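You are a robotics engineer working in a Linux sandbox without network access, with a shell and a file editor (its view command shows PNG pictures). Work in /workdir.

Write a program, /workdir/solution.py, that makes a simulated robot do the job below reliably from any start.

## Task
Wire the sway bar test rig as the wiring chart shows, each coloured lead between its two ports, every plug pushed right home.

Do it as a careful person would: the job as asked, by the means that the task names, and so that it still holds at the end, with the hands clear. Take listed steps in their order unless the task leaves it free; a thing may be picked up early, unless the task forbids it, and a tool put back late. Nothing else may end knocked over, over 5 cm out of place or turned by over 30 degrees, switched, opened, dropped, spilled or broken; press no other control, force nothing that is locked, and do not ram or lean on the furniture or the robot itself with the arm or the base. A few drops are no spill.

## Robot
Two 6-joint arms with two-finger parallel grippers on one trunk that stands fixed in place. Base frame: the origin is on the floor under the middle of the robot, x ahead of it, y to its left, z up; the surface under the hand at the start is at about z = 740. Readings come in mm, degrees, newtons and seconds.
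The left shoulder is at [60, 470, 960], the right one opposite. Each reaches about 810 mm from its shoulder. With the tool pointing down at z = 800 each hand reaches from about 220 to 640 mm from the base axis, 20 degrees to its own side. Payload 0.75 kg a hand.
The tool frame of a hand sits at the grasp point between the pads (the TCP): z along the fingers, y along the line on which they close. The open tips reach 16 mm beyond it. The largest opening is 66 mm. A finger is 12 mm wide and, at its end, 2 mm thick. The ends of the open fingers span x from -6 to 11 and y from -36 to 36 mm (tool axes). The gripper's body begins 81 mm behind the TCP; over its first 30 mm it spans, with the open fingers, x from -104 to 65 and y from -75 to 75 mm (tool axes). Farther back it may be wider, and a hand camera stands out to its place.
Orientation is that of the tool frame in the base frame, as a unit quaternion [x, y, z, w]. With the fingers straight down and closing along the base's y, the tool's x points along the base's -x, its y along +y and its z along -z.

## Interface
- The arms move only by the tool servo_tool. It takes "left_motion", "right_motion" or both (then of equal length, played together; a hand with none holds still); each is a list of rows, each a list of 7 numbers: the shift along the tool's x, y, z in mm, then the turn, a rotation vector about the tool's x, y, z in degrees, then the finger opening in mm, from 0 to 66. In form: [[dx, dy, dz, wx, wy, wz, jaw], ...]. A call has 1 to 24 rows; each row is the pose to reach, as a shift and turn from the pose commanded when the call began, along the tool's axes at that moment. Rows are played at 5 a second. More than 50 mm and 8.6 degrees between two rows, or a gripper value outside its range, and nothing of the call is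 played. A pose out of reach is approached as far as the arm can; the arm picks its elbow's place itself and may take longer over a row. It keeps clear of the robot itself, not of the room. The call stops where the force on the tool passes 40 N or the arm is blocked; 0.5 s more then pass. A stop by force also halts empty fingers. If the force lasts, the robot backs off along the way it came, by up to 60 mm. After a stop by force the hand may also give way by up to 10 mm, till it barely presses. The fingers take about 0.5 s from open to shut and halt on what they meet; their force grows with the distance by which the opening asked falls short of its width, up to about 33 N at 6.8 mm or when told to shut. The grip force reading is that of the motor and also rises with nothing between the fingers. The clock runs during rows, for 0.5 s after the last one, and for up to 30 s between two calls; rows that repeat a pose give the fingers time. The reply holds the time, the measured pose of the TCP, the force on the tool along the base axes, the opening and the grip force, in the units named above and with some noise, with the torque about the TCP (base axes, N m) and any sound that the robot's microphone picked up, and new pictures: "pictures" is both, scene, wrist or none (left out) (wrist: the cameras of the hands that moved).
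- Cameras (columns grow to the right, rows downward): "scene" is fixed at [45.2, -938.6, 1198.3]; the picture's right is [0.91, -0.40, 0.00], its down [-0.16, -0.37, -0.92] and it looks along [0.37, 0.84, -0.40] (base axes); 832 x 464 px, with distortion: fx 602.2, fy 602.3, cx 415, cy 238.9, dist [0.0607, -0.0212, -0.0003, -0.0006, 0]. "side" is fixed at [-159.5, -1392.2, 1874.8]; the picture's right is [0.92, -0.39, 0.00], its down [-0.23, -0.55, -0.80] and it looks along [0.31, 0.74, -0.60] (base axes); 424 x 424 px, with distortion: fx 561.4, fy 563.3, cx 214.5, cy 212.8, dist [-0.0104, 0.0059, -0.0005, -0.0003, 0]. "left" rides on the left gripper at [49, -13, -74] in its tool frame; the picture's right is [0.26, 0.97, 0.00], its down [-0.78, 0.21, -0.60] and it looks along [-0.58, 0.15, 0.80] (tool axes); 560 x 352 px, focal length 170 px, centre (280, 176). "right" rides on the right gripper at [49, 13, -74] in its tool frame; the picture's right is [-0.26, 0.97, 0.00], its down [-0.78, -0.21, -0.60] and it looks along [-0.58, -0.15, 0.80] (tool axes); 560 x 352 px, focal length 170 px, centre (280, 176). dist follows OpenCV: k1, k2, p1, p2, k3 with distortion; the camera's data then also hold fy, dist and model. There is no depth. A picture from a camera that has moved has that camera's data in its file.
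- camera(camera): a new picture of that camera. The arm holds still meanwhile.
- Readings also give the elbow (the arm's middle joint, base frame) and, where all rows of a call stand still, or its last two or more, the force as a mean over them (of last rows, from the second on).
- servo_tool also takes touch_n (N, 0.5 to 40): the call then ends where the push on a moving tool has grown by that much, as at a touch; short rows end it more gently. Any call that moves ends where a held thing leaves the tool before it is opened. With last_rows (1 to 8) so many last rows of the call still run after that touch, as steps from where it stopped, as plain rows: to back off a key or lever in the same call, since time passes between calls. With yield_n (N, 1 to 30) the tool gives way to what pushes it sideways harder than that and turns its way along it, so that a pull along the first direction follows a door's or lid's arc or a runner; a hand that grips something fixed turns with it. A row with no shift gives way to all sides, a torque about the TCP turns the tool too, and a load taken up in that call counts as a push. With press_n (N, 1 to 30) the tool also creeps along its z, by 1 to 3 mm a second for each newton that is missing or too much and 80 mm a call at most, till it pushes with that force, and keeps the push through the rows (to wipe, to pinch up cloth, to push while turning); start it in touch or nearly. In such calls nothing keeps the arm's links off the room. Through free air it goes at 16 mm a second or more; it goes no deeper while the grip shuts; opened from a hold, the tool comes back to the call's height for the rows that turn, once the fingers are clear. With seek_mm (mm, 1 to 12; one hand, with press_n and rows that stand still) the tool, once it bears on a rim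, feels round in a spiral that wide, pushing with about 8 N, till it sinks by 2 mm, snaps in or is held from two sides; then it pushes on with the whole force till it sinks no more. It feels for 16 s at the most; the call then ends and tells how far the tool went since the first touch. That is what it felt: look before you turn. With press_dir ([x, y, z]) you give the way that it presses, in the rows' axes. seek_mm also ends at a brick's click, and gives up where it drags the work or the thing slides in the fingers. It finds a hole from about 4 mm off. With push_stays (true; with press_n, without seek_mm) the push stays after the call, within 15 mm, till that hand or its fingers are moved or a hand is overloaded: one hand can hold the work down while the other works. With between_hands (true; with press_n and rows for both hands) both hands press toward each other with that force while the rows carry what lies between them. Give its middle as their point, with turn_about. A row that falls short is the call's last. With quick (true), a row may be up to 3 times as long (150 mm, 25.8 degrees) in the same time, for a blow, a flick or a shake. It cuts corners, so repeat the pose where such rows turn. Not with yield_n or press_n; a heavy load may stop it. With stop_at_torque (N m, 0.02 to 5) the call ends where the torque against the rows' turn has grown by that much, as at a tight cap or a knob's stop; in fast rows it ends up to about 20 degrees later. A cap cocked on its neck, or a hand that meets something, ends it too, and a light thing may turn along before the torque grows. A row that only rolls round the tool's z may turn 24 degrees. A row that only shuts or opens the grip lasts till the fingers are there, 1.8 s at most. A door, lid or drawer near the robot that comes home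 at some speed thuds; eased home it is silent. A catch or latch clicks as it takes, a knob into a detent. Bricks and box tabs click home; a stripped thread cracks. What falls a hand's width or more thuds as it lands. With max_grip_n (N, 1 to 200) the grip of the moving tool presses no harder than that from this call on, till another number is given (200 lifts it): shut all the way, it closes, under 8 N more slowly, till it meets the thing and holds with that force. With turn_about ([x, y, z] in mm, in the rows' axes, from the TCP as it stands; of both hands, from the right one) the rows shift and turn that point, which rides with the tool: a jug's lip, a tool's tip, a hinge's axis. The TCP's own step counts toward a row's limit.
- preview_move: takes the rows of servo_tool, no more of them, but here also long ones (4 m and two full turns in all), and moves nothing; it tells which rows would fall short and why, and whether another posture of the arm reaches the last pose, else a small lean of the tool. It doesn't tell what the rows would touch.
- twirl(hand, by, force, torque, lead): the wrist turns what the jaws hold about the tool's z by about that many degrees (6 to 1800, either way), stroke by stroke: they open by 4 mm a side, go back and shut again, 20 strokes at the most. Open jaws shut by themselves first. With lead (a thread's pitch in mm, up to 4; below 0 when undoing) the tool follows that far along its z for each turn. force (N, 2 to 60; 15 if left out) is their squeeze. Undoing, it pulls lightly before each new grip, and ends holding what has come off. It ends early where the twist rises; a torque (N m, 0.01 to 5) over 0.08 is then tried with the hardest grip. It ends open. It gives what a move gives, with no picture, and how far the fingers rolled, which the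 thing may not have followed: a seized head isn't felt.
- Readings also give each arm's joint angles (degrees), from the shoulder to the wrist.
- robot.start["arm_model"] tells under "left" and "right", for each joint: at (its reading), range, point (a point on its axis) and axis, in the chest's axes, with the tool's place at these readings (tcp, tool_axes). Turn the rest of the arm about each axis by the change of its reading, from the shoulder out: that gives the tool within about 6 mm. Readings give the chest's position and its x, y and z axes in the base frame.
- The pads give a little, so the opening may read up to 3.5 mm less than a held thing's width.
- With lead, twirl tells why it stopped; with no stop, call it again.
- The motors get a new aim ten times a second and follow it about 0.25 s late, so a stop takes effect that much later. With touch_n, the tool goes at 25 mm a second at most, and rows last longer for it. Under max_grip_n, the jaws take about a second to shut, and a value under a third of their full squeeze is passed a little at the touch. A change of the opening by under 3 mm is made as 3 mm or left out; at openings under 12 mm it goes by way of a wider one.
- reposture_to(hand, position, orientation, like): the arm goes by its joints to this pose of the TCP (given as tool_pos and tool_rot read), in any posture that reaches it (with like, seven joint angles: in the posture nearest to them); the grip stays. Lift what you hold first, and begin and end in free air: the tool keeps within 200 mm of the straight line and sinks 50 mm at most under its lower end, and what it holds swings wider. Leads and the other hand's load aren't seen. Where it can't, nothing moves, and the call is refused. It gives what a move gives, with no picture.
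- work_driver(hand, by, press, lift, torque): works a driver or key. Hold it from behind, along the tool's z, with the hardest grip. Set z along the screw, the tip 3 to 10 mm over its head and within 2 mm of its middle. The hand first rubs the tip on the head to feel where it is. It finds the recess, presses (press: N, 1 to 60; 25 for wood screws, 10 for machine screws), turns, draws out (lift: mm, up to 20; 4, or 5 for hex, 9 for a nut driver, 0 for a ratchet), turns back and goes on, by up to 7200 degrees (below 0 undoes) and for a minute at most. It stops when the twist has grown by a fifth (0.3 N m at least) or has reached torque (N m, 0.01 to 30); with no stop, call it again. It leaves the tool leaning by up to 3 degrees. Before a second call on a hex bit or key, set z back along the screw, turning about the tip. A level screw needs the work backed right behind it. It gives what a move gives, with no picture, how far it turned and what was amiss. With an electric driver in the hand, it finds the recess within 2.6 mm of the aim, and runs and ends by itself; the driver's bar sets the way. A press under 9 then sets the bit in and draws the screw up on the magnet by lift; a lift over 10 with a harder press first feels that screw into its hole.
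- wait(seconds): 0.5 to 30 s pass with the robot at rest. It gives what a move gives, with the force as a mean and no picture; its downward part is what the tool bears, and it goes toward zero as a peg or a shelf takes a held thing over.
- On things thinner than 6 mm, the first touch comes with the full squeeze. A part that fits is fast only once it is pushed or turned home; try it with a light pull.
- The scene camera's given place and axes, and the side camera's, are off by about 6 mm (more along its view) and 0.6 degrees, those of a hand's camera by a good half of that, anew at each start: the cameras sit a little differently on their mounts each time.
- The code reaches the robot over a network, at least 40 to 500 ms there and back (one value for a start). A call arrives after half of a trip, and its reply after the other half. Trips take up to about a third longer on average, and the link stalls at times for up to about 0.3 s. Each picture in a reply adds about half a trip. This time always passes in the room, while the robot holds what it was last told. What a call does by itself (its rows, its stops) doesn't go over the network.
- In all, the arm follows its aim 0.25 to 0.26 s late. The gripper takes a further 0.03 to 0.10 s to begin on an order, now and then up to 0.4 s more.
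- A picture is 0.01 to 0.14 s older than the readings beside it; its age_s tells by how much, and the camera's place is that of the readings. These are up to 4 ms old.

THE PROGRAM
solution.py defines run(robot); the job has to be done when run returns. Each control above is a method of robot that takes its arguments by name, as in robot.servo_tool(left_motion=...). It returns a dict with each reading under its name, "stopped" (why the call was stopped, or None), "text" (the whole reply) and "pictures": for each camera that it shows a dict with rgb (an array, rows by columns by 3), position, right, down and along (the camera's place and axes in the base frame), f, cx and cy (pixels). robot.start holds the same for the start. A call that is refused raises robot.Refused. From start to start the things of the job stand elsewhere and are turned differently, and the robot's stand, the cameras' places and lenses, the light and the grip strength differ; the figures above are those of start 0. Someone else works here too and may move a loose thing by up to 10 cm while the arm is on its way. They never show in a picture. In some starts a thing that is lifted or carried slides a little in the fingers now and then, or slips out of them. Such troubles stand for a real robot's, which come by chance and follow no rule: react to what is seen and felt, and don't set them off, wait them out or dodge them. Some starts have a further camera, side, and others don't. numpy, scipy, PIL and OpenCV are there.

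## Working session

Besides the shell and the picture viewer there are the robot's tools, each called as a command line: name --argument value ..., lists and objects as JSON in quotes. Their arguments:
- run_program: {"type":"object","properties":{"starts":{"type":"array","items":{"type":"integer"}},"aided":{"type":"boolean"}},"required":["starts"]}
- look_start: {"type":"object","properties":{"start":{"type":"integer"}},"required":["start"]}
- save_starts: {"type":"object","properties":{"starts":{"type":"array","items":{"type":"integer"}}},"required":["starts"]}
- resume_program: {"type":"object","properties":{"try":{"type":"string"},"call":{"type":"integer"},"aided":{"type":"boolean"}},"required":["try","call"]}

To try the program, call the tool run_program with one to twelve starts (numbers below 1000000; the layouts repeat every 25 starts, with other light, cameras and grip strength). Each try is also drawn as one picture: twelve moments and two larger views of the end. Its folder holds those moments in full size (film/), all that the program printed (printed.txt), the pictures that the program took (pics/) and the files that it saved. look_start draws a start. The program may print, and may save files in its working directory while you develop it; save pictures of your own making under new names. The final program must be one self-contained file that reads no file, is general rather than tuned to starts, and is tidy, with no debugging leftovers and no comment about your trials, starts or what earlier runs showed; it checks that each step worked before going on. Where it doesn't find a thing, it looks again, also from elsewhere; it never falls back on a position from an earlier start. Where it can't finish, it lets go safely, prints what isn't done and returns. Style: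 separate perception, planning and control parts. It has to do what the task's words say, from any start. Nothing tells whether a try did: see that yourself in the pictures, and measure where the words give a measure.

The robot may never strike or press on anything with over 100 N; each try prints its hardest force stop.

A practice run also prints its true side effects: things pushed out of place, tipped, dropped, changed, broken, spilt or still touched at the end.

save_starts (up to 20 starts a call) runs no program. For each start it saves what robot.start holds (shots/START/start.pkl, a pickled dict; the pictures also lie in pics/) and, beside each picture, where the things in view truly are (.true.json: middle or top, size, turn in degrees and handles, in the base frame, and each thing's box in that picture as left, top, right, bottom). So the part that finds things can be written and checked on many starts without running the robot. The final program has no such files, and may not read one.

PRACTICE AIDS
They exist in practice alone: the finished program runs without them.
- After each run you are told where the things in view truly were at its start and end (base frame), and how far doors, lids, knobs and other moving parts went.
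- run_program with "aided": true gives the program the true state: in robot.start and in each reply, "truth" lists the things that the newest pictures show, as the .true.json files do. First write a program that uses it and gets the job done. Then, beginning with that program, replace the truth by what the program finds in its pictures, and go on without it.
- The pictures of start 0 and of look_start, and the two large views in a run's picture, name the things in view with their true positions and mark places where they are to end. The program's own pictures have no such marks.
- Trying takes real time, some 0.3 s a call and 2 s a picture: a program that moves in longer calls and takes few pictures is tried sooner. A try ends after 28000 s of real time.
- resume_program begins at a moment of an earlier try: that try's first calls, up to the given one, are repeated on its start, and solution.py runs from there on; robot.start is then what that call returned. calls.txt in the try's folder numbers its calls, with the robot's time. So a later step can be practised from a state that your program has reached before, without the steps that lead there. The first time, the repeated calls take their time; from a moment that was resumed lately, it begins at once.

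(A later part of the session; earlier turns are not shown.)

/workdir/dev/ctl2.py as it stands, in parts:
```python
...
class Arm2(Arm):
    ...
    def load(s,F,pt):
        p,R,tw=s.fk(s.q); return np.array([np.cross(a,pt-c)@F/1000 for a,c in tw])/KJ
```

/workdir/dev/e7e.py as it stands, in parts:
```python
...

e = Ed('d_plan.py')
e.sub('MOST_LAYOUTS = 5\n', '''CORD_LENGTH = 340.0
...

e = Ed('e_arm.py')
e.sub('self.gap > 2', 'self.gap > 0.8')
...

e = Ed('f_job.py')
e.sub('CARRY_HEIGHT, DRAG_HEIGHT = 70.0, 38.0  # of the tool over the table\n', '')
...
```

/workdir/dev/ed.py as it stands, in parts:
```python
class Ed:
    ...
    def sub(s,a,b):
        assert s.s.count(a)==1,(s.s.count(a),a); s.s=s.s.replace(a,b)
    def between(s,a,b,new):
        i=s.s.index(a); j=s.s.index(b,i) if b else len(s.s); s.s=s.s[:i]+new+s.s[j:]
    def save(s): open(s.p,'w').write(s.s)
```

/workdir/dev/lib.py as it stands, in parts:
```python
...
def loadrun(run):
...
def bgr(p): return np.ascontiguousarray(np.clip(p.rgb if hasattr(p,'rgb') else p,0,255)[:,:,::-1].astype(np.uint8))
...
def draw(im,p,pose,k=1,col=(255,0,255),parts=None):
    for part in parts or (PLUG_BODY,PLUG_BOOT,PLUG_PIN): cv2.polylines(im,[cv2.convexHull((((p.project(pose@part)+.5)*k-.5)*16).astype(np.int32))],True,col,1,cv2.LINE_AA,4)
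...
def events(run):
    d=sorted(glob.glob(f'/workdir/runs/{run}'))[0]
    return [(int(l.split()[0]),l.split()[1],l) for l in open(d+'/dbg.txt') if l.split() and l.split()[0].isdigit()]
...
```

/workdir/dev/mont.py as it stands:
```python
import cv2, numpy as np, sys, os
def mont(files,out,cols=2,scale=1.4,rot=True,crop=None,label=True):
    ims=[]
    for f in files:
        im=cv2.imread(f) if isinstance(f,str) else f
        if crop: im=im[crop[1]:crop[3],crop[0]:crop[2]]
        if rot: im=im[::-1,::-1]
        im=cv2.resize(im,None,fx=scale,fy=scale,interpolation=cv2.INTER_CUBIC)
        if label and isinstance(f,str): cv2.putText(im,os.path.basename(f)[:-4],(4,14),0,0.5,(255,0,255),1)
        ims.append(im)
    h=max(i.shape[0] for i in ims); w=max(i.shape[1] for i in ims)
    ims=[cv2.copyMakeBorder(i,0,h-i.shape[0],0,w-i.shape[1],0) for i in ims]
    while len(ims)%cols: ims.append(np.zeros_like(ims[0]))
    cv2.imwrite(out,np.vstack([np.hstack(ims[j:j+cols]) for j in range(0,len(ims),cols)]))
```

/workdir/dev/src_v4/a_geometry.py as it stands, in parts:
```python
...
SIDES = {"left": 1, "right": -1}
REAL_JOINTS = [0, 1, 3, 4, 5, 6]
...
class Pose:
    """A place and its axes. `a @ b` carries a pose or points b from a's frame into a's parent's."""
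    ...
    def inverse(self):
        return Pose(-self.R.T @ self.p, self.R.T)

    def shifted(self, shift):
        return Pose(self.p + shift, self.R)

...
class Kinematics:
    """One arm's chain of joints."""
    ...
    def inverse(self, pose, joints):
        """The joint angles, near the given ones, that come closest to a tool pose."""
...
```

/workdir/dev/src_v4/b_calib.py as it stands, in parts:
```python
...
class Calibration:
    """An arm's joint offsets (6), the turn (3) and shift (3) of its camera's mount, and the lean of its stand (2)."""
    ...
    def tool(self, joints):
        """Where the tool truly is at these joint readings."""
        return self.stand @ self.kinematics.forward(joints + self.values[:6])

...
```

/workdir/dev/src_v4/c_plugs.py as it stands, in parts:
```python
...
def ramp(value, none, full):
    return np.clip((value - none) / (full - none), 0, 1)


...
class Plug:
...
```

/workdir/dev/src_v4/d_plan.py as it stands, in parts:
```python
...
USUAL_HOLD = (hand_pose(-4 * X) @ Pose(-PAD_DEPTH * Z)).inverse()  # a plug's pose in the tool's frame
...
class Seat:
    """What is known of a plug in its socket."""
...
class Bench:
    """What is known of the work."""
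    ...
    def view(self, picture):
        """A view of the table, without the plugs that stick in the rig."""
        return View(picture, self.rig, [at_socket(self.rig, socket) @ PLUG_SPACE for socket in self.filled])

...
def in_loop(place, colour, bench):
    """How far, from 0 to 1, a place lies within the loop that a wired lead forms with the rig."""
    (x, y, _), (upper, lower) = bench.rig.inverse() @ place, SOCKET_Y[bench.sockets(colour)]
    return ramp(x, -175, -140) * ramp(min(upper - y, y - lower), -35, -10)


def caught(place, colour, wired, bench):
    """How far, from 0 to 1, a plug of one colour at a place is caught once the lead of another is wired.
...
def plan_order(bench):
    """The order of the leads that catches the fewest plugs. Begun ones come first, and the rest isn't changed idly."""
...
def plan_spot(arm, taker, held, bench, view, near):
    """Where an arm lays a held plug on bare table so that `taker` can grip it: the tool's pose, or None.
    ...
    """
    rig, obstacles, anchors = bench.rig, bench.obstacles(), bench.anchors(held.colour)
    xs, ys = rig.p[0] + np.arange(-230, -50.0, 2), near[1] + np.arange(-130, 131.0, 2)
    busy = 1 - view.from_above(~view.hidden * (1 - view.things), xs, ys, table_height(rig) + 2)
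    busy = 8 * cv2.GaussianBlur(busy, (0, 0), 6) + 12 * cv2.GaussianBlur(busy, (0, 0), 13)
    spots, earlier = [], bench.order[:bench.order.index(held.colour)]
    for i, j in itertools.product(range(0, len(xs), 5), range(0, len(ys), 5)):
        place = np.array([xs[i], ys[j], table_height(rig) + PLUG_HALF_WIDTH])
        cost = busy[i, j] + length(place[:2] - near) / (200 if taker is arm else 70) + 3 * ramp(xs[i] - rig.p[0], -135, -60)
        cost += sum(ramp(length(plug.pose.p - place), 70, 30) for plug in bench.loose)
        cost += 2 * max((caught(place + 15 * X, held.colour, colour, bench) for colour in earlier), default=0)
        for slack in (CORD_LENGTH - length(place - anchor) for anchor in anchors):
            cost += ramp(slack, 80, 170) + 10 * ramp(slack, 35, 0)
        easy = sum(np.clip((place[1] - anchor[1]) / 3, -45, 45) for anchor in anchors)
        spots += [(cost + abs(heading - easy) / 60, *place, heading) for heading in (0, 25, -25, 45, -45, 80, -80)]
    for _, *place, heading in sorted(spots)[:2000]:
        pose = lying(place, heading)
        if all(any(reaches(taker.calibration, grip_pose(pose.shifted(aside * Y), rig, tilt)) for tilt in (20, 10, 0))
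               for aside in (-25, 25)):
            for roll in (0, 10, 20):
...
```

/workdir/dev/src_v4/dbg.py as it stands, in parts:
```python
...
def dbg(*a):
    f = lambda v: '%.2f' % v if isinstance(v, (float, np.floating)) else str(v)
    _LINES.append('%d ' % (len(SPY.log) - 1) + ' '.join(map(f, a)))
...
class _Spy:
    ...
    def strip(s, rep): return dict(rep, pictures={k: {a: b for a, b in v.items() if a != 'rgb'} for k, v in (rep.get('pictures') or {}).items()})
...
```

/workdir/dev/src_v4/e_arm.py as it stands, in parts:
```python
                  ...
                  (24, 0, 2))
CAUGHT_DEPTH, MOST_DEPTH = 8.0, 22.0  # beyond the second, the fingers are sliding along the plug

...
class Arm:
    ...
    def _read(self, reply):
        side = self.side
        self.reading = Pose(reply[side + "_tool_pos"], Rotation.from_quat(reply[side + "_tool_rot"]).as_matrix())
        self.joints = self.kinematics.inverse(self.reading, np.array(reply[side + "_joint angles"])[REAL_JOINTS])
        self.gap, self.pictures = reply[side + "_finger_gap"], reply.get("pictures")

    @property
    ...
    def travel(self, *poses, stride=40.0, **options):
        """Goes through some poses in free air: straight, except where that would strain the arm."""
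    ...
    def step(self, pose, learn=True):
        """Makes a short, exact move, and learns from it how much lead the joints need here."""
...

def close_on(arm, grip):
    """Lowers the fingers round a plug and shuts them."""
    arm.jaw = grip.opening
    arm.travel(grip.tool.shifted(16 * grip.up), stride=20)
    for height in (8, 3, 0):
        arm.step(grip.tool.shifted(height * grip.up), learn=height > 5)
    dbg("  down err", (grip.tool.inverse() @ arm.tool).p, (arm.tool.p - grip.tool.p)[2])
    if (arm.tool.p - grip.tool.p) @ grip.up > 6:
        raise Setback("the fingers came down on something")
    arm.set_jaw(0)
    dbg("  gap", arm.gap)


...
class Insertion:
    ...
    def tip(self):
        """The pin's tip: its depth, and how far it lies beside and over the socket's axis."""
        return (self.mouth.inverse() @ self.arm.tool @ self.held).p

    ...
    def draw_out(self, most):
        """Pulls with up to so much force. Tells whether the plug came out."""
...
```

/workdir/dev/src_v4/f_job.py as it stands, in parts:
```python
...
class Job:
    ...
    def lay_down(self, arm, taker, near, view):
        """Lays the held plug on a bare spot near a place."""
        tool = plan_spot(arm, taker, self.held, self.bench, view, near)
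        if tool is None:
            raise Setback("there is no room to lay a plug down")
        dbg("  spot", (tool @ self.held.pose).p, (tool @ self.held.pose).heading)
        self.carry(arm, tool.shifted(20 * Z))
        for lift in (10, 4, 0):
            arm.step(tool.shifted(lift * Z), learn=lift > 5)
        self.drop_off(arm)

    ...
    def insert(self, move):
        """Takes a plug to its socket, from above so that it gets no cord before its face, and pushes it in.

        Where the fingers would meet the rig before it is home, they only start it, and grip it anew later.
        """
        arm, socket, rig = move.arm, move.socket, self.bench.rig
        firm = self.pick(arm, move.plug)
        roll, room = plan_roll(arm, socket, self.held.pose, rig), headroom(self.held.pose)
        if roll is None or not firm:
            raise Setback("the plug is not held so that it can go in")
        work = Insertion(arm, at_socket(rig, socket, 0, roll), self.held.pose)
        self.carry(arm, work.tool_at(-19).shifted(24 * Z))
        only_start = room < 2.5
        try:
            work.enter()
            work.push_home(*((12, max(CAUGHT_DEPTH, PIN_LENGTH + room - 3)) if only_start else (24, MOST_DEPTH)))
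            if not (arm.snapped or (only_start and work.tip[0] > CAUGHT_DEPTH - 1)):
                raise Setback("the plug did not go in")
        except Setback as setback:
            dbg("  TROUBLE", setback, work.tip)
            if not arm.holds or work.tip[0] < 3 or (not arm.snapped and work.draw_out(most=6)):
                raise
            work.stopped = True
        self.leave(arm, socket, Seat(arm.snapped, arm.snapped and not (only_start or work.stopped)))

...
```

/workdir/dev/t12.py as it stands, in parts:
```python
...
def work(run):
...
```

View /workdir/pics/a.png

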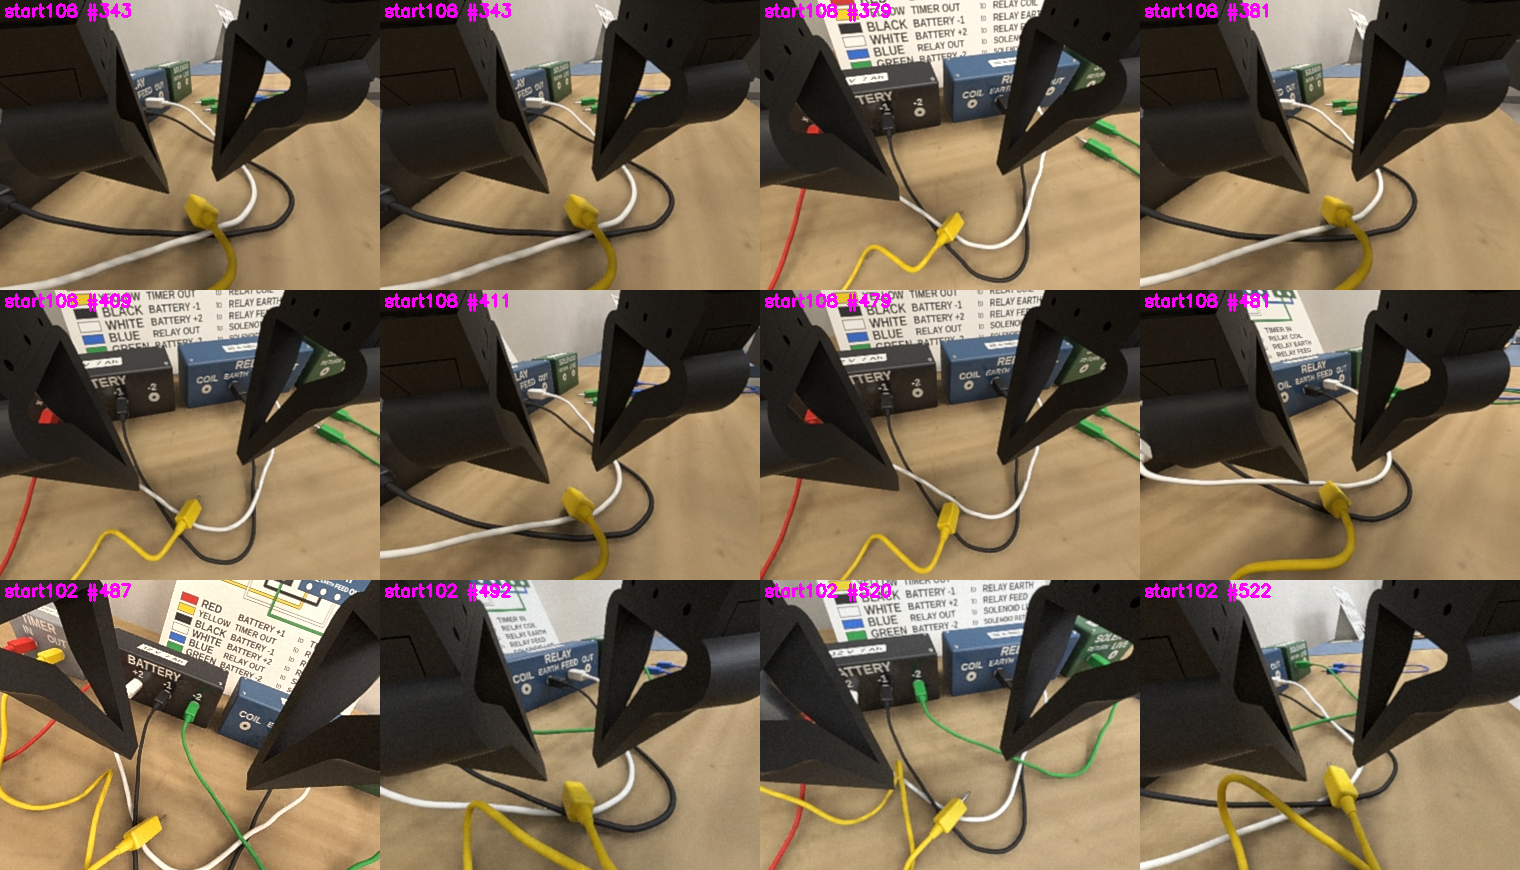

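```bash
cd /workdir; cat > dev/s1.py <<'E'
import glob,re,sys
import numpy as np
rows=[]
for d in sorted(sum((glob.glob('/workdir/runs/%s_*'%r) for r in sys.argv[1:]),[])):
    cur=None
    for l in open(d+'/dbg.txt'):
        w=l.split()
        if len(w)<2: continue
        if w[1] in('MOVE','PRESS'):
            cur=dict(run=d[-12:],call=w[0],col=w[3] if w[1]=='MOVE' else '',ins=w[1]=='MOVE' and 'LAYOUT' not in l and 'DRAW' not in l,touch=0,tr='',push=[]); rows.append(cur)
        elif cur is None: continue
        elif w[1]=='plug':
            m=re.search(r'moved \[(.*?)\] ([\d.]+) grip \[(.*?)\]',l); cur['moved']=np.array(m[1].split(),float); cur['trust']=float(m[2]); cur['along']=float(m[3].split()[0])
        elif w[1]=='gap': cur['gap']=float(w[2])
        elif w[1]=='touch': cur['touch']+=1
        elif w[1]=='push': cur['push'].append(np.array(re.search(r'\[(.*?)\]',l)[1].split(),float))
        elif w[1]=='TROUBLE': cur['tr']=' '.join(w[2:7])
R=[r for r in rows if r['ins'] and r['push']]
print(len(R),'moved x pct',np.percentile([r['moved'][0] for r in R],[1,5,50,90,95,98]))
for r in R:
    if r['moved'][0]>1.2 or r['tr'] or r['touch']>1 or abs(r['push'][-1][2])>4 or r['gap']>14: print(r['run'],r['call'],r['col'],r['moved'],r['trust'],r['along'],r['gap'],'touches',r['touch'],len(r['push']),r['push'][-1],r['tr'])
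E
python3 dev/s1.py 021 022 028
```

```text
439 moved x pct [-3.862 -1.9   -0.8    0.3    0.91   2.4  ]
/021_start33 102 white [-1.1  0.2] 0.93 -4.0 12.7 touches 2 6 [15.5  0.2 -2.4] 
/021_start33 304 green [-1.2  0. ] 0.95 -4.0 12.9 touches 2 8 [16.1 -0.2 -3.1] 
/021_start33 456 red [-0.2  0.1] 0.94 -4.0 12.9 touches 2 6 [14.2  0.6 -5.4] 
/021_start33 562 yellow [ 1.3 -0.4] 0.85 -4.0 18.5 touches 1 6 [18.8 -0.8 -2.7] 
/021_start35 517 yellow [ 0.8 -1.7] 0.96 -4.0 12.9 touches 2 12 [22.6 -0.5 -9. ] 
/021_start50 382 green [-1.  -0.3] 0.95 -4.0 12.7 touches 2 6 [15.4  0.2 -2.3] 
/021_start50 427 blue [-1.6  0.2] 0.95 -4.0 12.7 touches 2 6 [15.6  0.  -2.2] 
/021_start50 495 yellow [ 1.5 -0.9] 0.93 -10.0 12.7 touches 1 3 [15.5  0.3 -4.5] 
/021_start55 227 white [-0.3  0.1] 0.93 -4.0 12.9 touches 2 8 [17.2 -0.2 -2.5] 
/021_start55 273 black [-0.8  0.6] 0.87 -4.0 12.9 touches 2 7 [16.3 -0.5 -2.7] 
/021_start55 317 green [-1.9  0.2] 0.95 -4.0 12.9 touches 2 9 [16.4 -0.3 -3.6] 
/021_start55 497 yellow [0.9 0.9] 0.83 -4.0 12.9 touches 2 8 [18.   0.  -5.6] 
/021_start56 257 green [-1.  -0.4] 0.95 -4.0 12.8 touches 2 10 [19.2  1.  -4.3] 
/021_start57 486 white [ 0.3 -0.3] 0.91 -4.0 12.8 touches 3 6 [-0.3 12.  -1.2] 
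/021_start59 291 white [-0.6  0.1] 0.92 -4.0 12.9 touches 2 10 [17.7  0.  -2.9] 
/021_start59 397 green [-0.5 -0.1] 0.97 -4.0 12.9 touches 2 10 [18.4 -0.7 -3.5] 
/021_start61 458 white [ 0.3 -0.3] 0.81 -4.0 13.1 touches 2 3 [ 4.  -0.5 -2.7] 
/021_start61 682 yellow [-0.8 -0.5] 0.82 -4.0 12.8 touches 2 7 [16.  -0.1 -2.1] 
/021_start61 803 white [1.  0.2] 0.76 -4.0 18.2 touches 1 9 [21.8  1.3 -5.8] 
/021_start61 897 white [2.4 0.1] 0.87 -4.0 13.4 touches 1 10 [  1.4 -13.1 -10.9] 
022_start101 206 white [-0.2 -0. ] 0.95 -4.0 12.8 touches 2 10 [20.8 -1.4 -3.4] 
022_start101 390 yellow [-5.1  0.4] 0.71 5.0 13.0 touches 2 6 [ 9.9 -1.1 -3.9] 
/022_start75 235 black [-0.2 -0.4] 0.88 -4.0 12.8 touches 2 6 [15.9  0.7 -2.5] 
/022_start77 209 white [-0.3  0.3] 0.95 -4.0 12.9 touches 2 10 [21.5  0.1 -5.2] 
/022_start77 424 yellow [ 3.5 -0.6] 0.86 -4.0 12.9 touches 1 4 [18.3  0.2 -4.9] 
/022_start78 107 red [-0.4 -0. ] 0.95 -4.0 12.8 touches 2 10 [18.4 -0.1 -3.6] 
/022_start78 362 yellow [-1.5 -1. ] 0.97 -10.0 12.8 touches 4 13 [11.7 -0.3 -6.3] 
/022_start78 484 green [-1.   0.5] 0.95 -4.0 12.8 touches 2 7 [15.6 -0.6 -3.2] 
/022_start82 392 green [-1.2 -0.1] 0.95 -4.0 13.0 touches 2 9 [16.6 -0.4 -1.3] 
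/022_start82 441 green [-1.3  0.2] 0.95 -4.0 12.7 touches 2 8 [16.4 -0.2 -3.4] 
/022_start83 242 black [-2.1  0.3] 0.9 -4.0 12.9 touches 2 7 [16.4 -0.  -3.2] 
/022_start83 549 yellow [ 1.2 -0. ] 0.9 -7.0 16.5 touches 1 2 [14.8 -0.5 -0.3] 
/022_start84 370 yellow [ 1.5 -1.1] 0.89 -1.0 12.9 touches 1 4 [13.1 -0.3 -3.7] 
/022_start84 512 blue [ 1.3 -1.2] 0.96 -4.0 12.8 touches 1 4 [14.1 -0.8 -1.1] 
028_start100 333 yellow [2.4 0.4] 0.91 -4.0 12.9 touches 1 8 [20.2  0.6 -4.6] 
028_start102 252 white [ 0.2 -0.3] 0.94 -4.0 12.8 touches 2 9 [19.3 -0.1 -3.1] 
028_start102 332 black [-1.3  0.2] 0.89 -4.0 12.8 touches 2 7 [16.7  0.  -3.2] 
028_start102 490 yellow [ 1.4 -0.5] 0.81 2.0 13.0 touches 1 2 [-5.4  9.4 -9.1] the plug has turned in
028_start102 520 yellow [ 3.4 -1.5] 0.84 2.0 17.7 touches 1 5 [19.  -0.1 -4.3] 
028_start103 205 black [-0.8  0.1] 0.88 -4.0 12.9 touches 2 7 [16.2 -1.  -3.5] 
028_start104 334 yellow [-1.4 -0.4] 0.95 -4.0 12.7 touches 2 6 [15.7 -0.7 -4.1] 
028_start105 372 yellow [ 1.7 -0.6] 0.81 -4.0 12.7 touches 1 7 [23.8 -0.6 -6.3] 
028_start106 417 yellow [0.5 0.3] 0.93 -4.0 12.9 touches 1 6 [15.5  0.2 -2.4] the plug did not go
028_start106 533 blue [-1.   0.2] 0.95 -4.0 12.9 touches 3 9 [17.7  0.5  1.5] 
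028_start107 370 yellow [-0.5 -0.4] 0.94 -4.0 12.8 touches 2 6 [15.6 -0.7 -3.2] 
028_start108 341 yellow [2.9 0. ] 0.82 2.0 18.5 touches 1 2 [-6.7  8.8 -9.3] the plug has turned in
028_start108 379 yellow [ 5.8 -0.9] 0.75 2.0 17.6 touches 1 2 [-3.2  7.5 -4.7] the plug has turned in
028_start108 409 yellow [ 4.5 -0.2] 0.81 5.0 18.4 touches 1 2 [-2.1  7.5 -5.5] the plug has turned in
028_start108 439 yellow [ 2.5 -0.6] 0.79 5.0 18.4 touches 1 4 [-0.3  8.1 -8.2] the plug has turned in
028_start108 479 yellow [ 3.5 -0.1] 0.76 -10.0 16.9 touches 1 10 [ 24.4  -0.5 -13.6] 
028_start108 636 blue [-0.5  0.8] 0.95 -4.0 12.8 touches 2 8 [17.  -0.1 -2.7] 
028_start109 351 yellow [-1.  -0.1] 0.94 -4.0 12.7 touches 2 7 [15.1  0.3 -3.7] 
028_start109 411 yellow [ 0.9 -0.5] 0.94 -4.0 12.9 touches 2 8 [18.1 -0.9 -6.1] 
028_start109 541 blue [ 1.4 -1.1] 0.96 -4.0 12.9 touches 1 5 [16.2 -1.2 -0.2] 
028_start110 333 yellow [ 3.6 -3. ] 0.9 -10.0 13.0 touches 1 5 [22.4  0.  -4.2] 
028_start111 518 yellow [-1.   0.1] 0.77 -7.0 13.0 touches 1 6 [17.9 -0.4 -6. ] 
028_start126 207 white [-1.   0.1] 0.95 -4.0 12.8 touches 2 7 [16.1 -0.3 -3.1] 
028_start126 288 black [-7.2  1. ] 0.78 -4.0 12.8 touches 7 23 [13.2  2.8 -1.5] 
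028_start126 586 blue [-0.2  0.1] 0.96 -4.0 12.8 touches 2 7 [17.1 -0.  -2.7] 
```

```bash
cd /workdir/dev; cat > s2.py <<'E'
from lib import *
for a in sys.argv[1:]:
    run,side,c0,c1=a.split(':'); d='/workdir/runs/'+run; log=pickle.load(open(d+'/log.pkl','rb')); st=log[0][2]
    kin=Kinematics(st['arm_model'][side],Pose(st['chest position'])); p,h,v=pickle.load(open(d+'/cal.pkl','rb'))[:3]; cal=Calibration(kin,v[side]); print(run,'table',p[2]-35)
    for i in range(int(c0),int(c1)+1):
        n,kw,r=log[i]; tool=Pose(r[side+'_tool_pos'],Rotation.from_quat(r[side+'_tool_rot']).as_matrix()); q=kin.inverse(tool,np.array(r[side+'_joint angles'])[REAL_JOINTS]); t=cal.tool(q)
        rows=np.array(kw.get(side+'_motion',[[0]*7]))
        print(i,t.p.round(1),'tip z',round((t@(16*Z))[2],1),'F',r[side+'_ft_force'],'gap',r[side+'_finger_gap'],len(rows),'last',(t.R@rows[-1,:3]).round(1),'q',q.round(1),(r['stopped'] or '')[28:200])
E
python3 s2.py 028_start102:left:99:104 028_start106:right:608:613 028_start109:right:300:305
```

```text
028_start102 table 739.7768997623468
99 [416.7 213.8 757.6] tip z 742.6 F [-0.8, 0.5, 5.5] gap 12.8 3 last [0. 0. 0.] q [ 42.5  32.5 108.4 -30.3  35.   87.3] 
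100 [300.2 320.3 776.8] tip z 761.7 F [-0.5, 0.9, 0.0] gap 12.8 14 last [-70.5 138.9  16. ] q [ 39.6  10.4 147.7 -59.9  15.2  98.8] 
101 [304.3 318.1 771.4] tip z 756.4 F [-12.0, 6.6, 22.4] gap 12.8 1 last [ 8.3 -4.4 -6.4] q [ 39.4  12.1 147.4 -68.8  14.2 107.4] 
102 [306.  316.7 771.9] tip z 757.0 F [0.7, 0.2, 4.2] gap 12.8 1 last [-0.4  0.  -7.4] q [ 39.9  12.3 147.3 -72.2  14.8 111.4] : the force on the tool passed its limit at 61 N (the readings are from after the stop); the commanded pose is now the measured one
103 [306.4 316.6 772. ] tip z 757.1 F [-1.9, 0.8, 3.4] gap 12.8 1 last [0.1 0.8 0. ] q [ 39.8  12.2 147.3 -72.2  14.7 111.4] 
104 [410.9 210.9 757.5] tip z 742.4 F [-7.5, 3.0, 9.2] gap 12.8 20 last [133.5 -69.3 -18.7] q [ 43.4  32.4 108.6 -29.9  35.6  86.9] 
028_start106 table 739.5342113662314
608 [ 457.1 -455.2  791.3] tip z 776.3 F [-0.4, 0.8, 1.4] gap 29.7 1 last [0. 0. 0.] q [  6.5  20.6 122.6 -29.3  25.9  69.4] 
609 [ 462.3 -453.1  772. ] tip z 757.0 F [-3.3, -0.8, 1.6] gap 25.9 2 last [ 11.7   1.8 -15.6] q [  6.7  24.3 121.9 -34.3  22.9  75.6] 
610 [ 463.4 -453.4  770.8] tip z 755.9 F [0.3, 1.4, 19.7] gap 25.5 2 last [-11.2  -7.6 -13.7] q [  7.   24.6 122.  -37.4  22.6  78.5] 
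611 [ 464.5 -452.9  769.9] tip z 755.0 F [-15.8, 1.2, 30.9] gap 26.2 1 last [ 6.7  1.6 -3.3] q [  7.1  24.9 121.6 -36.8  22.9  78. ] 
612 [ 465.  -453.   770.4] tip z 755.5 F [-2.7, -0.3, 7.0] gap 25.9 1 last [-5.2 -1.  -7.2] q [  7.   24.8 121.8 -37.6  22.6  78.6] ): the force on the tool passed its limit at 52 N (the readings are from after the stop); the commanded pose is now the measured one
613 [ 464.7 -454.3  770.6] tip z 755.7 F [-1.5, 0.0, 3.7] gap 25.9 1 last [ 0.1 -2.8  0.8] q [  7.   24.8 121.7 -37.6  23.   78.7] 
028_start109 table 738.894646666164
300 [ 367.6 -250.   793.3] tip z 778.3 F [1.6, 0.2, 2.0] gap 29.8 1 last [0. 0. 0.] q [ 47.5  27.5 109.  -28.5  50.4 126.4] 
301 [ 372.2 -247.3  772.7] tip z 757.7 F [-2.1, -2.5, 2.2] gap 25.8 3 last [  8.1   5.2 -18. ] q [ 47.1  30.9 108.1 -29.   47.6 128.3] 
302 [ 373.  -246.6  771.4] tip z 756.4 F [1.0, 1.0, 16.8] gap 25.8 2 last [-10.5  -3.9 -12.3] q [ 47.4  31.1 108.1 -29.9  47.4 128.9] 
303 [ 373.2 -246.5  771.2] tip z 756.1 F [-0.5, 1.6, 36.7] gap 26.2 1 last [-3.5 -4.6 -9.5] q [ 47.4  31.1 108.2 -30.1  47.3 129. ] 
304 [ 373.4 -246.5  771.6] tip z 756.5 F [-2.3, -0.3, 3.6] gap 26.2 1 last [-0.2  0.1 -3. ] q [ 47.4  31.1 108.1 -30.1  47.3 128.9] ): the force on the tool passed its limit at 42 N (the readings are from after the stop); the commanded pose is now the measured one
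305 [ 373.4 -246.5  771.7] tip z 756.6 F [-2.2, -2.1, 4.0] gap 26.0 1 last [0.7 0.  0.6] q [ 47.4  31.1 108.1 -30.1  47.3 128.9] 
```

```bash
cd /workdir; python3 - <<'E'
import cv2,json,numpy as np
ims=[]
for n,k in (('scene',1.4),('side',1.5)):
    im=cv2.imread(f'start0/pics/000_{n}.png'); j=json.load(open(f'start0/pics/000_{n}.json'))
    R=np.array([j['right'],j['down'],j['along']]); p=np.array(j['position']); f=j.get('fx',j.get('f'))
    im=cv2.resize(im,None,fx=k,fy=k)
    for x,z,c in ((200,740,(0,0,255)),(250,740,(0,255,0)),(200,800,(255,255,0)),(150,800,(255,0,255))):
        P=np.array([[x,y,z] for y in range(-600,601,50)],float); q=(P-p)@R.T; u=(f*q[:,:2]/q[:,2:]+[j['cx'],j['cy']])*k
        for a in u: cv2.circle(im,tuple(int(v) for v in a),2,c,-1)
    ims.append(im)
h=max(i.shape[0] for i in ims); cv2.imwrite('pics/a.png',np.hstack([cv2.copyMakeBorder(i,0,h-i.shape[0],0,0,0) for i in ims]))
E
sed -n 100,103p runs/028_start102/calls.txt; ls runs/028_start102/film
```

```text
100 225.4 s servo_tool
101 226.4 s servo_tool
102 227.5 s servo_tool
103 228.5 s servo_tool
00_0s.png
01_42s.png
02_85s.png
03_136s.png
04_206s.png
05_302s.png
06_418s.png
07_588s.png
08_811s.png
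09_948s.png
10_1114s.png
11_1275s.png
```

View /workdir/pics/a.png

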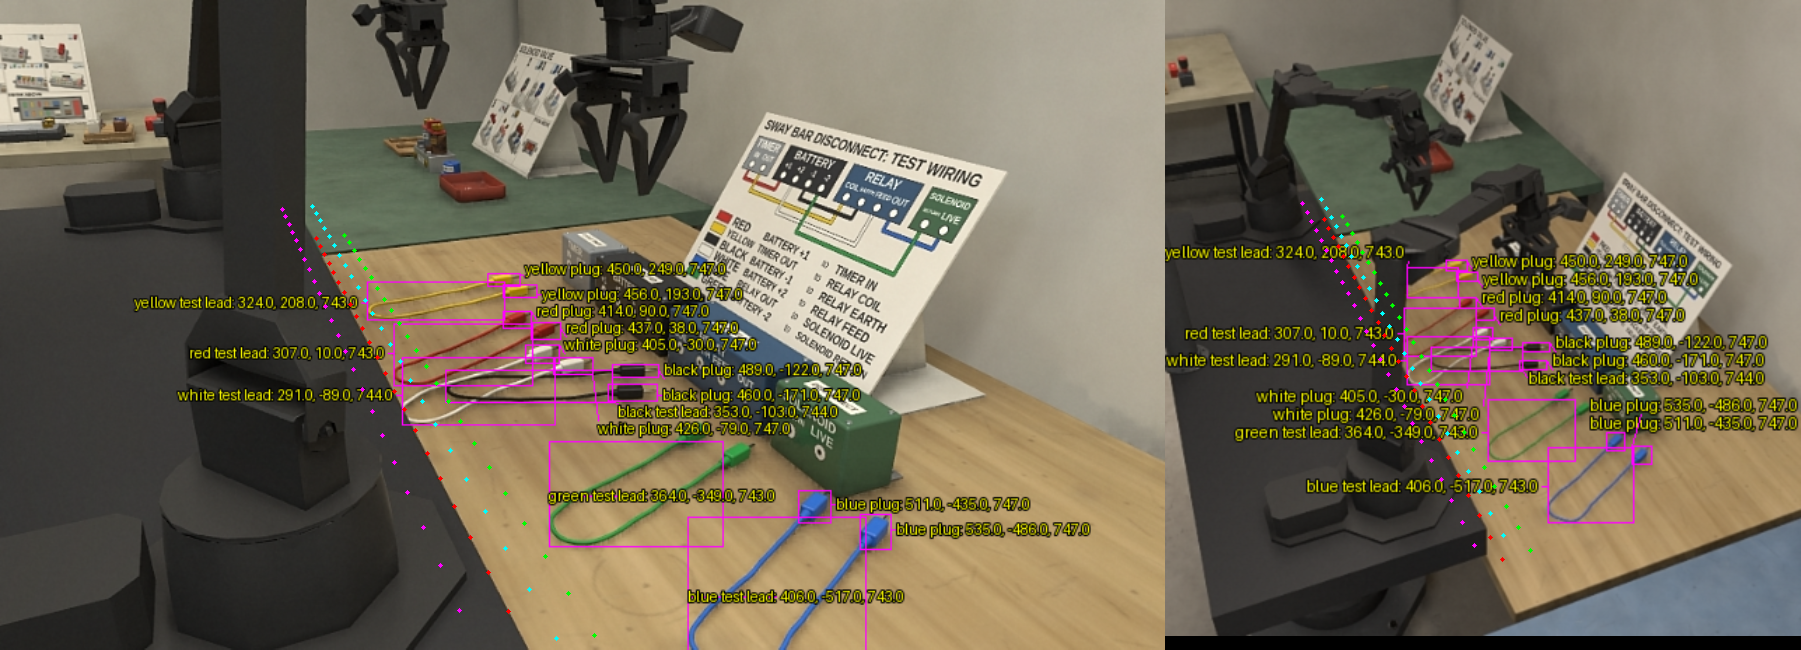

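```bash
cd /workdir/dev; cat > s3.py <<'E'
from lib import *
F=[];L=[]
for d in sorted(glob.glob('/workdir/runs/028_*')):
    log=pickle.load(open(d+'/log.pkl','rb')); st=log[0][2]; p,h,v=pickle.load(open(d+'/cal.pkl','rb'))[:3]
    kin={s:Kinematics(st['arm_model'][s],Pose(st['chest position'])) for s in SIDES}
    def T(i,side):
        r=log[i][2]; tool=Pose(r[side+'_tool_pos'],Rotation.from_quat(r[side+'_tool_rot']).as_matrix()); return Calibration(kin[side],v[side]).tool(kin[side].inverse(tool,np.array(r[side+'_joint angles'])[REAL_JOINTS]))
    for c,k,l in events(d.split('/')[-1]):
        if k=='down':
            side=[k for k in log[c][1] if 'motion' in k][0][:-7]
            F.append([log[i][2][side+'_ft_force'][2] for i in range(c-3,c+1)])
            e=np.array(l.split('[')[1].split(']')[0].split(),float); end=T(c,side); goal=end@Pose(-e)
            L.append([[(goal.inverse()@T(i,side)).p[1] for i in range(c-3,c+1)],[T(i,side).p[2]-goal.p[2] for i in range(c-3,c+1)]])
F=np.array(F);L=np.array(L);print(len(F))
for n,A in (('Fz',F),('lat',abs(L[:,0])),('z',L[:,1])): print(n); print(np.percentile(A,[1,10,50,90,97,100],axis=0))
E
python3 s3.py
```

```text
194
Fz
[[-2.71  0.05 -1.51  0.15]
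 [ 0.9   0.93  0.8   0.9 ]
 [ 1.6   1.6   1.6   2.1 ]
 [ 2.3   2.27  2.4   6.37]
 [ 2.52  2.82  3.1   8.53]
 [ 4.9  18.1  26.3  19.7 ]]
lat
[[0.02 0.04 0.03 0.  ]
 [0.26 0.2  0.15 0.1 ]
 [1.24 1.06 0.79 0.9 ]
 [3.04 2.51 1.84 2.07]
 [3.97 3.16 2.52 2.44]
 [6.22 5.95 5.79 3.  ]]
z
[[10.68  2.17  0.25 -0.84]
 [13.92  5.86  1.79 -0.27]
 [16.26  8.46  3.25  0.44]
 [18.44 10.7   4.6   1.63]
 [19.88 11.95  5.3   2.39]
 [21.5  15.2  15.18  3.86]]
```

```bash
cd /workdir/dev; cat > /tmp/e8b.py <<'E'
import sys; sys.path.insert(0,'/workdir/dev')
from ed import Ed
e=Ed('e_arm.py')
e.sub('''        self.gap, self.pictures = reply[side + "_finger_gap"], reply.get("pictures")
''','''        self.gap, self.force = reply[side + "_finger_gap"], np.array(reply[side + "_ft_force"])
        self.pictures = reply.get("pictures")
''')
e.between('def close_on','    dbg("  down err"','''def lower(arm, tool, up=Z):
    """Brings the tool down to a pose from right over it, as far as it goes without pressing on anything."""
    for _ in range(2):
        if abs((tool.inverse() @ arm.tool).p[1]) > 2.5:
            arm.step(tool.shifted(HOVER * up))
    for height in (9, 3, 0):
        arm.step(tool.shifted(height * up), learn=height > 5)
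        if arm.force @ up > 12:
            break


def close_on(arm, grip):
    """Lowers the fingers round a plug or a cord and shuts them."""
    arm.jaw = grip.opening
    arm.travel(grip.tool.shifted(HOVER * grip.up), stride=20)
    lower(arm, grip.tool, grip.up)
''')
e.sub('''CAUGHT_DEPTH, MOST''','''HOVER = 19.0  # the height from which the tool comes down in short steps
CAUGHT_DEPTH, MOST''')
e.save()
e=Ed('f_job.py')
e.sub('''tool.shifted(20 * Z))
        for lift in (10, 4, 0):
            arm.step(tool.shifted(lift * Z), learn=lift > 5)
''','''tool.shifted(HOVER * Z))
        lower(arm, tool)
''')
e.sub('''            if not arm.holds or work.tip[0] < 3 or (not arm.snapped and work.draw_out(most=6)):
                raise
''','''            if not arm.holds or work.tip[0] < 3:
                raise
            if not arm.snapped and work.draw_out(most=6):
                self.way = None
                raise
''')
e.save()
e=Ed('d_plan.py')
e.sub('''        cost += 2 * max((caught(place + 15 * X, held.colour, colour, bench) for colour in earlier), default=0)
''','''        cost += 3 * max((in_loop(place + 15 * X, colour, bench) for colour in earlier), default=0)
''')
e.sub('''/ (200 if taker is arm else 70) + 3 * ramp(xs[i] - rig.p[0], -135, -60)
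''','''/ (200 if taker is arm else 70)
        cost += 3 * ramp(rig.p[0] - xs[i], 135, 60) + 0.5 * ramp(rig.p[0] - xs[i], 200, 230)
''')
e.save()
E
python3 /tmp/e8b.py; cd /workdir; grep -n "tool.inverse() @ arm.tool" src/e_arm.py; cat dev/t13.py | head -30; grep -h "spot" runs/028_*/dbg.txt | awk '$4<0 && $4>-130' | head -20
```

```text
157:        if abs((tool.inverse() @ arm.tool).p[1]) > 2.5:
170:    dbg("  down err", (grip.tool.inverse() @ arm.tool).p, (arm.tool.p - grip.tool.p)[2])
from lib import *
W='red yellow red white black green yellow black white blue green blue'.split()
for run in sys.argv[1:]:
    P,rig,cal,log=loadrun(run)
    ev=events(run)
    seated={}
    for c,k,l in ev:
        if k=='seated': seated.setdefault(int(l.split()[2]),c)
    for p in P[21:]:
        b=Bench(rig,W); v=None
        for s in range(12):
            pos=at_socket(rig,s).p
            if length((p.camera.p-pos)[:2])>130 or p.gap<25: continue
            d=seated_depth(View(p,rig),W[s],rig,s)
            true=seated.get(s,9999)<=p.call
            if (d is not None and not true): print(run,p.call,s,'NOT SEATED depth',round(d,1),flush=True)
            if true and seated[s]==p.call:
                f=[q for q in find_plugs(b.view(p),W[s],rig) if length((q.pose.p-pos)[:2])<40]
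                print(run,p.call,s,'seated',d and round(d,1),[((q.pose.p-pos)[:2].round().tolist(),round(q.trust,2)) for q in f],flush=True)
320   spot [400.7 -90.  748.4] -45.00
316   spot [399.8 -90.  746.6] -45.00
359   spot [381.5 -80.  748.8] -45.00
357   spot [401.6 -90.  748.5] -45.00
328   spot [400.8 -90.  750.1] -45.00
321   spot [398.9 -90.  745.4] -45.00
443   spot [378.5 -80.  747.6] -45.00
```

```bash
cd /workdir/dev; cat > t19.py <<'E'
from lib import *
W='red yellow red white black green yellow black white blue green blue'.split()
class A: pass
ims=[]
for d in sorted(glob.glob('/workdir/runs/028_*')):
    run=d.split('/')[-1]; ev=events(run); P,rig,cal,log=loadrun(run)
    arms=[]
    for s in SIDES: a=A(); a.side=s; a.sign=SIDES[s]; a.calibration=cal[s]; arms.append(a)
    for c,k,l in ev:
        if k=='MOVE' and 'left yellow' in l and 'LAYOUT right' in l:
            b=Bench(rig,W); b.filled={int(x.split()[2]):Seat(True,True,True) for cc,kk,x in ev if kk=='seated' and cc<=c and float(x.split()[4])>8 and float(x.split()[5])>.6}
            b.order=plan_order(b); p=[p for p in P if p.call>c][0]
            old=[x for cc,kk,x in ev if kk=='spot' and cc>c][0]
            near=np.array([rig.p[0]-150,-60 if '-90' not in old else -80]); t=time.time()
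            tool=plan_spot(arms[0],arms[1],Plug('yellow',USUAL_HOLD),b,b.view(p),near); pose=tool@USUAL_HOLD
            print(run,sorted(b.filled),old.strip(),'->',pose.p.round(),round(pose.heading),round(time.time()-t,1),flush=True)
            im=bgr(p); draw(im,p,pose); ims.append(im[::-1,::-1][10:340,60:500])
mont(ims,'/workdir/pics/a.png',4,1,rot=False)
E
python3 t19.py
```

```text
028_start100 [0, 1, 2, 3, 4, 7, 8] 320   spot [400.7 -90.  748.4] -45.00 -> [341. -30. 748.] -45 0.2
028_start102 [0, 1, 2, 3, 4, 5, 7, 8, 10] 477   spot [ 401.  -100.   749.8] -45.00 -> [341. -30. 748.] -45 0.2
028_start103 [0, 1, 2, 3, 4, 7, 8] 316   spot [399.8 -90.  746.6] -45.00 -> [340. -20. 747.] -45 0.2
028_start104 [0, 1, 2, 4, 7, 8] 321   spot [ 399.  -100.   750.7] -45.00 -> [339. -30. 749.] -45 0.2
028_start105 [0, 1, 2, 3, 4, 7, 8] 359   spot [381.5 -80.  748.8] -45.00 -> [352. -30. 749.] -45 0.1
028_start106 [0, 1, 2, 3, 4, 7, 8] 404   spot [ 403.1 -100.   749.5] -45.00 -> [343. -20. 748.] -45 0.2
028_start107 [0, 1, 2, 3, 4, 7, 8] 357   spot [401.6 -90.  748.5] -45.00 -> [342. -30. 749.] -45 0.2
028_start108 [0, 1, 2, 3, 4, 7, 8] 328   spot [400.8 -90.  750.1] -45.00 -> [341. -30. 750.] -45 0.1
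028_start109 [0, 1, 2, 3, 4, 7, 8] 398   spot [ 395.  -100.   746.9] -45.00 -> [335. -20. 747.] -45 0.2
028_start110 [0, 1, 2, 3, 4, 7, 8] 321   spot [398.9 -90.  745.4] -45.00 -> [339. -20. 745.] -45 0.2
028_start111 [0, 1, 2, 3, 5, 7, 8, 9, 10, 11] 505   spot [ 372.6 -100.   747.2] -45.00 -> [343. -30. 747.] -45 0.2
028_start126 [0, 1, 2, 3, 4, 7, 8] 443   spot [378.5 -80.  747.6] -45.00 -> [338. -30. 748.] -45 0.2
```

View /workdir/pics/a.png

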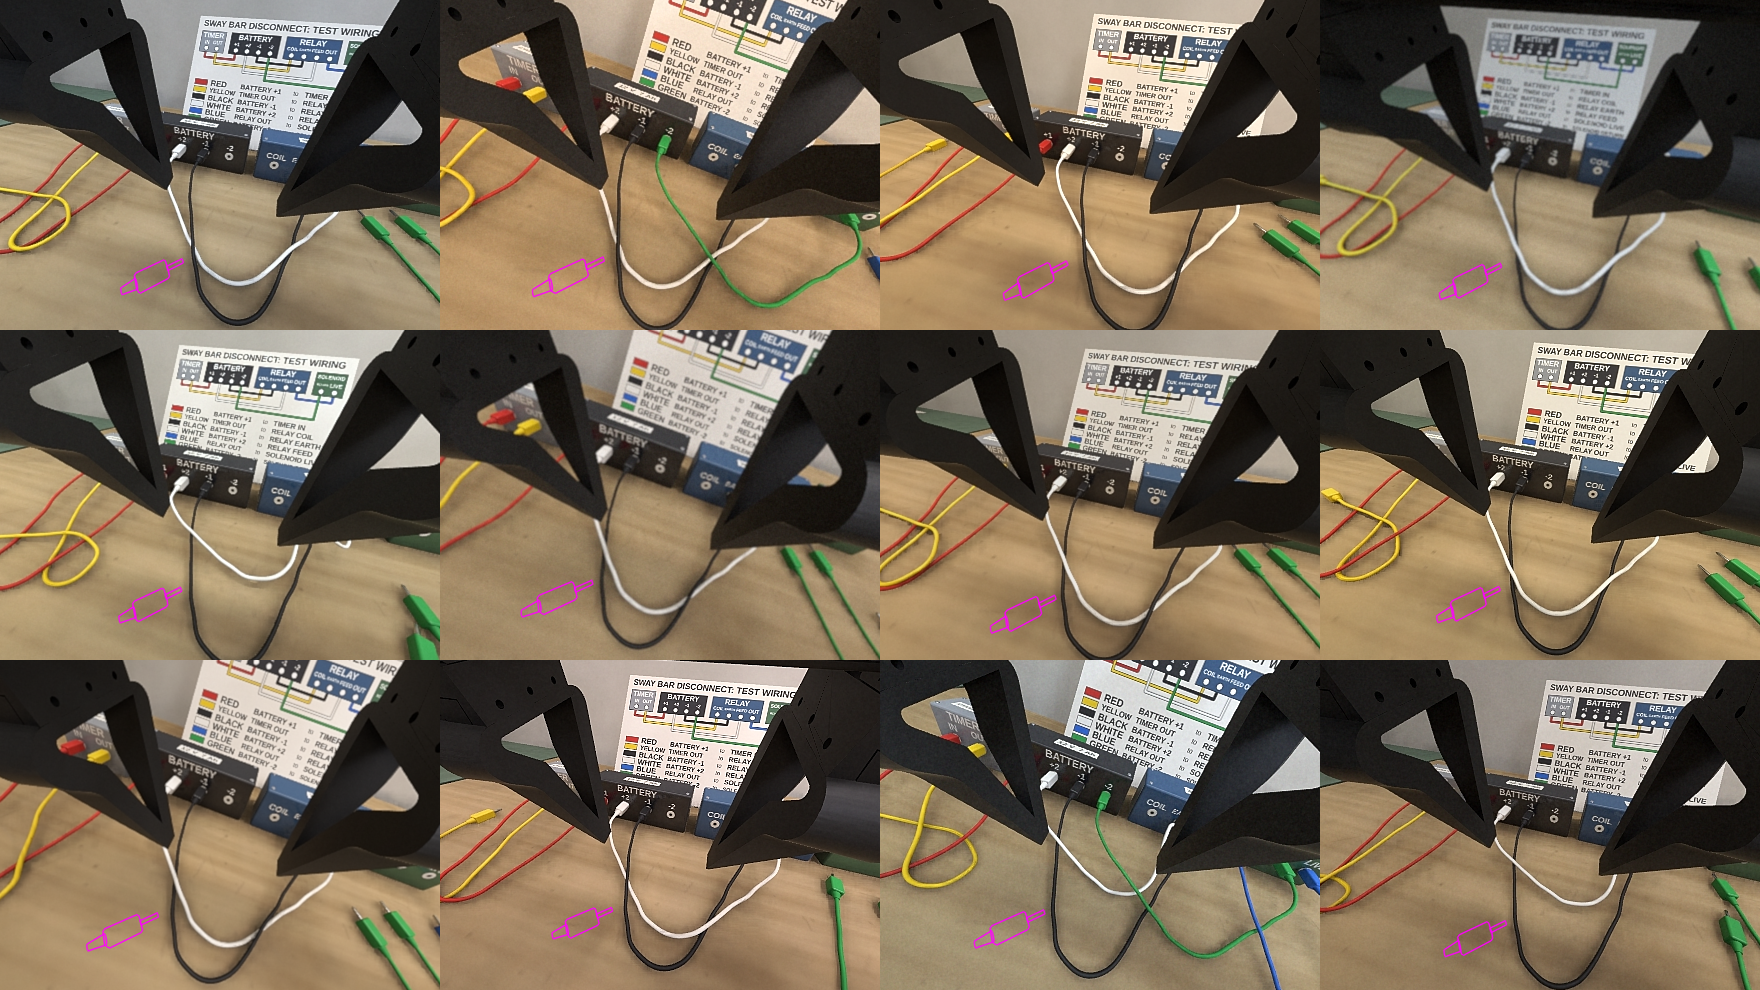

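```bash
cd /workdir; cat > dev/clean.py <<'E'
# builds the clean program from src into the given path, and lints it
import ast,glob,sys,re,collections
src=''.join(open(f).read() for f in sorted(glob.glob('/workdir/src/[a-f]_*.py')))
lines=src.split('\n'); drop=set()
for n in ast.walk(ast.parse(src)):
    if isinstance(n,ast.Expr) and isinstance(n.value,ast.Call) and getattr(n.value.func,'id','').startswith('dbg'): drop|=set(range(n.lineno-1,n.end_lineno))
out='\n'.join(l for i,l in enumerate(lines) if i not in drop).rstrip('\n')+'\n'
tree=ast.parse(out); open(sys.argv[1],'w').write(out)
for i,l in enumerate(out.split('\n')):
    if len(l)>120 or l!=l.rstrip(): print('LONG',i+1,len(l),l.strip())
assert 'dbg' not in out and '\n\n\n\n' not in out
loads=collections.Counter([n.id for n in ast.walk(tree) if isinstance(n,ast.Name) and isinstance(n.ctx,ast.Load)]+[n.attr for n in ast.walk(tree) if isinstance(n,ast.Attribute) and isinstance(n.ctx,ast.Load)])
for n in ast.walk(tree):
    names=[n.name] if isinstance(n,(ast.FunctionDef,ast.ClassDef)) else [n.id] if isinstance(n,ast.Name) and isinstance(n.ctx,ast.Store) else [n.attr] if isinstance(n,ast.Attribute) and isinstance(n.ctx,ast.Store) else [a.asname or a.name for a in n.names] if isinstance(n,(ast.Import,ast.ImportFrom)) else []
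    for x in names:
        if not loads[x] and not x.startswith('_'): print('UNUSED',x,n.lineno)
    if isinstance(n,ast.FunctionDef):
        ld={m.id for m in ast.walk(n) if isinstance(m,ast.Name) and isinstance(m.ctx,ast.Load)}
        st={m.id for m in ast.walk(n) if isinstance(m,ast.Name) and isinstance(m.ctx,ast.Store)}|{a.arg for a in n.args.args}
        for x in st-ld-{'_','self'}: print('LOCAL UNUSED',n.name,x)
print(out.count('\n'),'lines')
E
python3 dev/clean.py /tmp/clean.py
```

```text
LONG 805 121 return [at_socket(self.rig, socket) @ (-PIN_TIP * X) for socket in self.sockets(colour) if socket in self.filled]
LONG 951 121 harm = {(first, later): sum(caught(plug.pose.p, later, first, bench) for plug in bench.loose if plug.colour == later)
LONG 999 122 for (cost, arm, plug, grip), socket in itertools.product(grip_options(arms, plugs, bench, busy), bench.empty(colour)):
LONG 1037 124 loops = sum(max(in_loop(place.p + part * shift, colour, bench) for part in (0, 0.5, 1)) for colour in bench.wired())
LONG 1207 121 position=self.reading.p.tolist(), orientation=Rotation.from_matrix(self.reading.R).as_quat().tolist())
LONG 1615 122 picture = next(filter(None, (self.look_at(move.arm, plug.pose @ (-back * X), 130) for back in (75, 40, 0))), None)
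UNUSED limits 95
1811 lines
```

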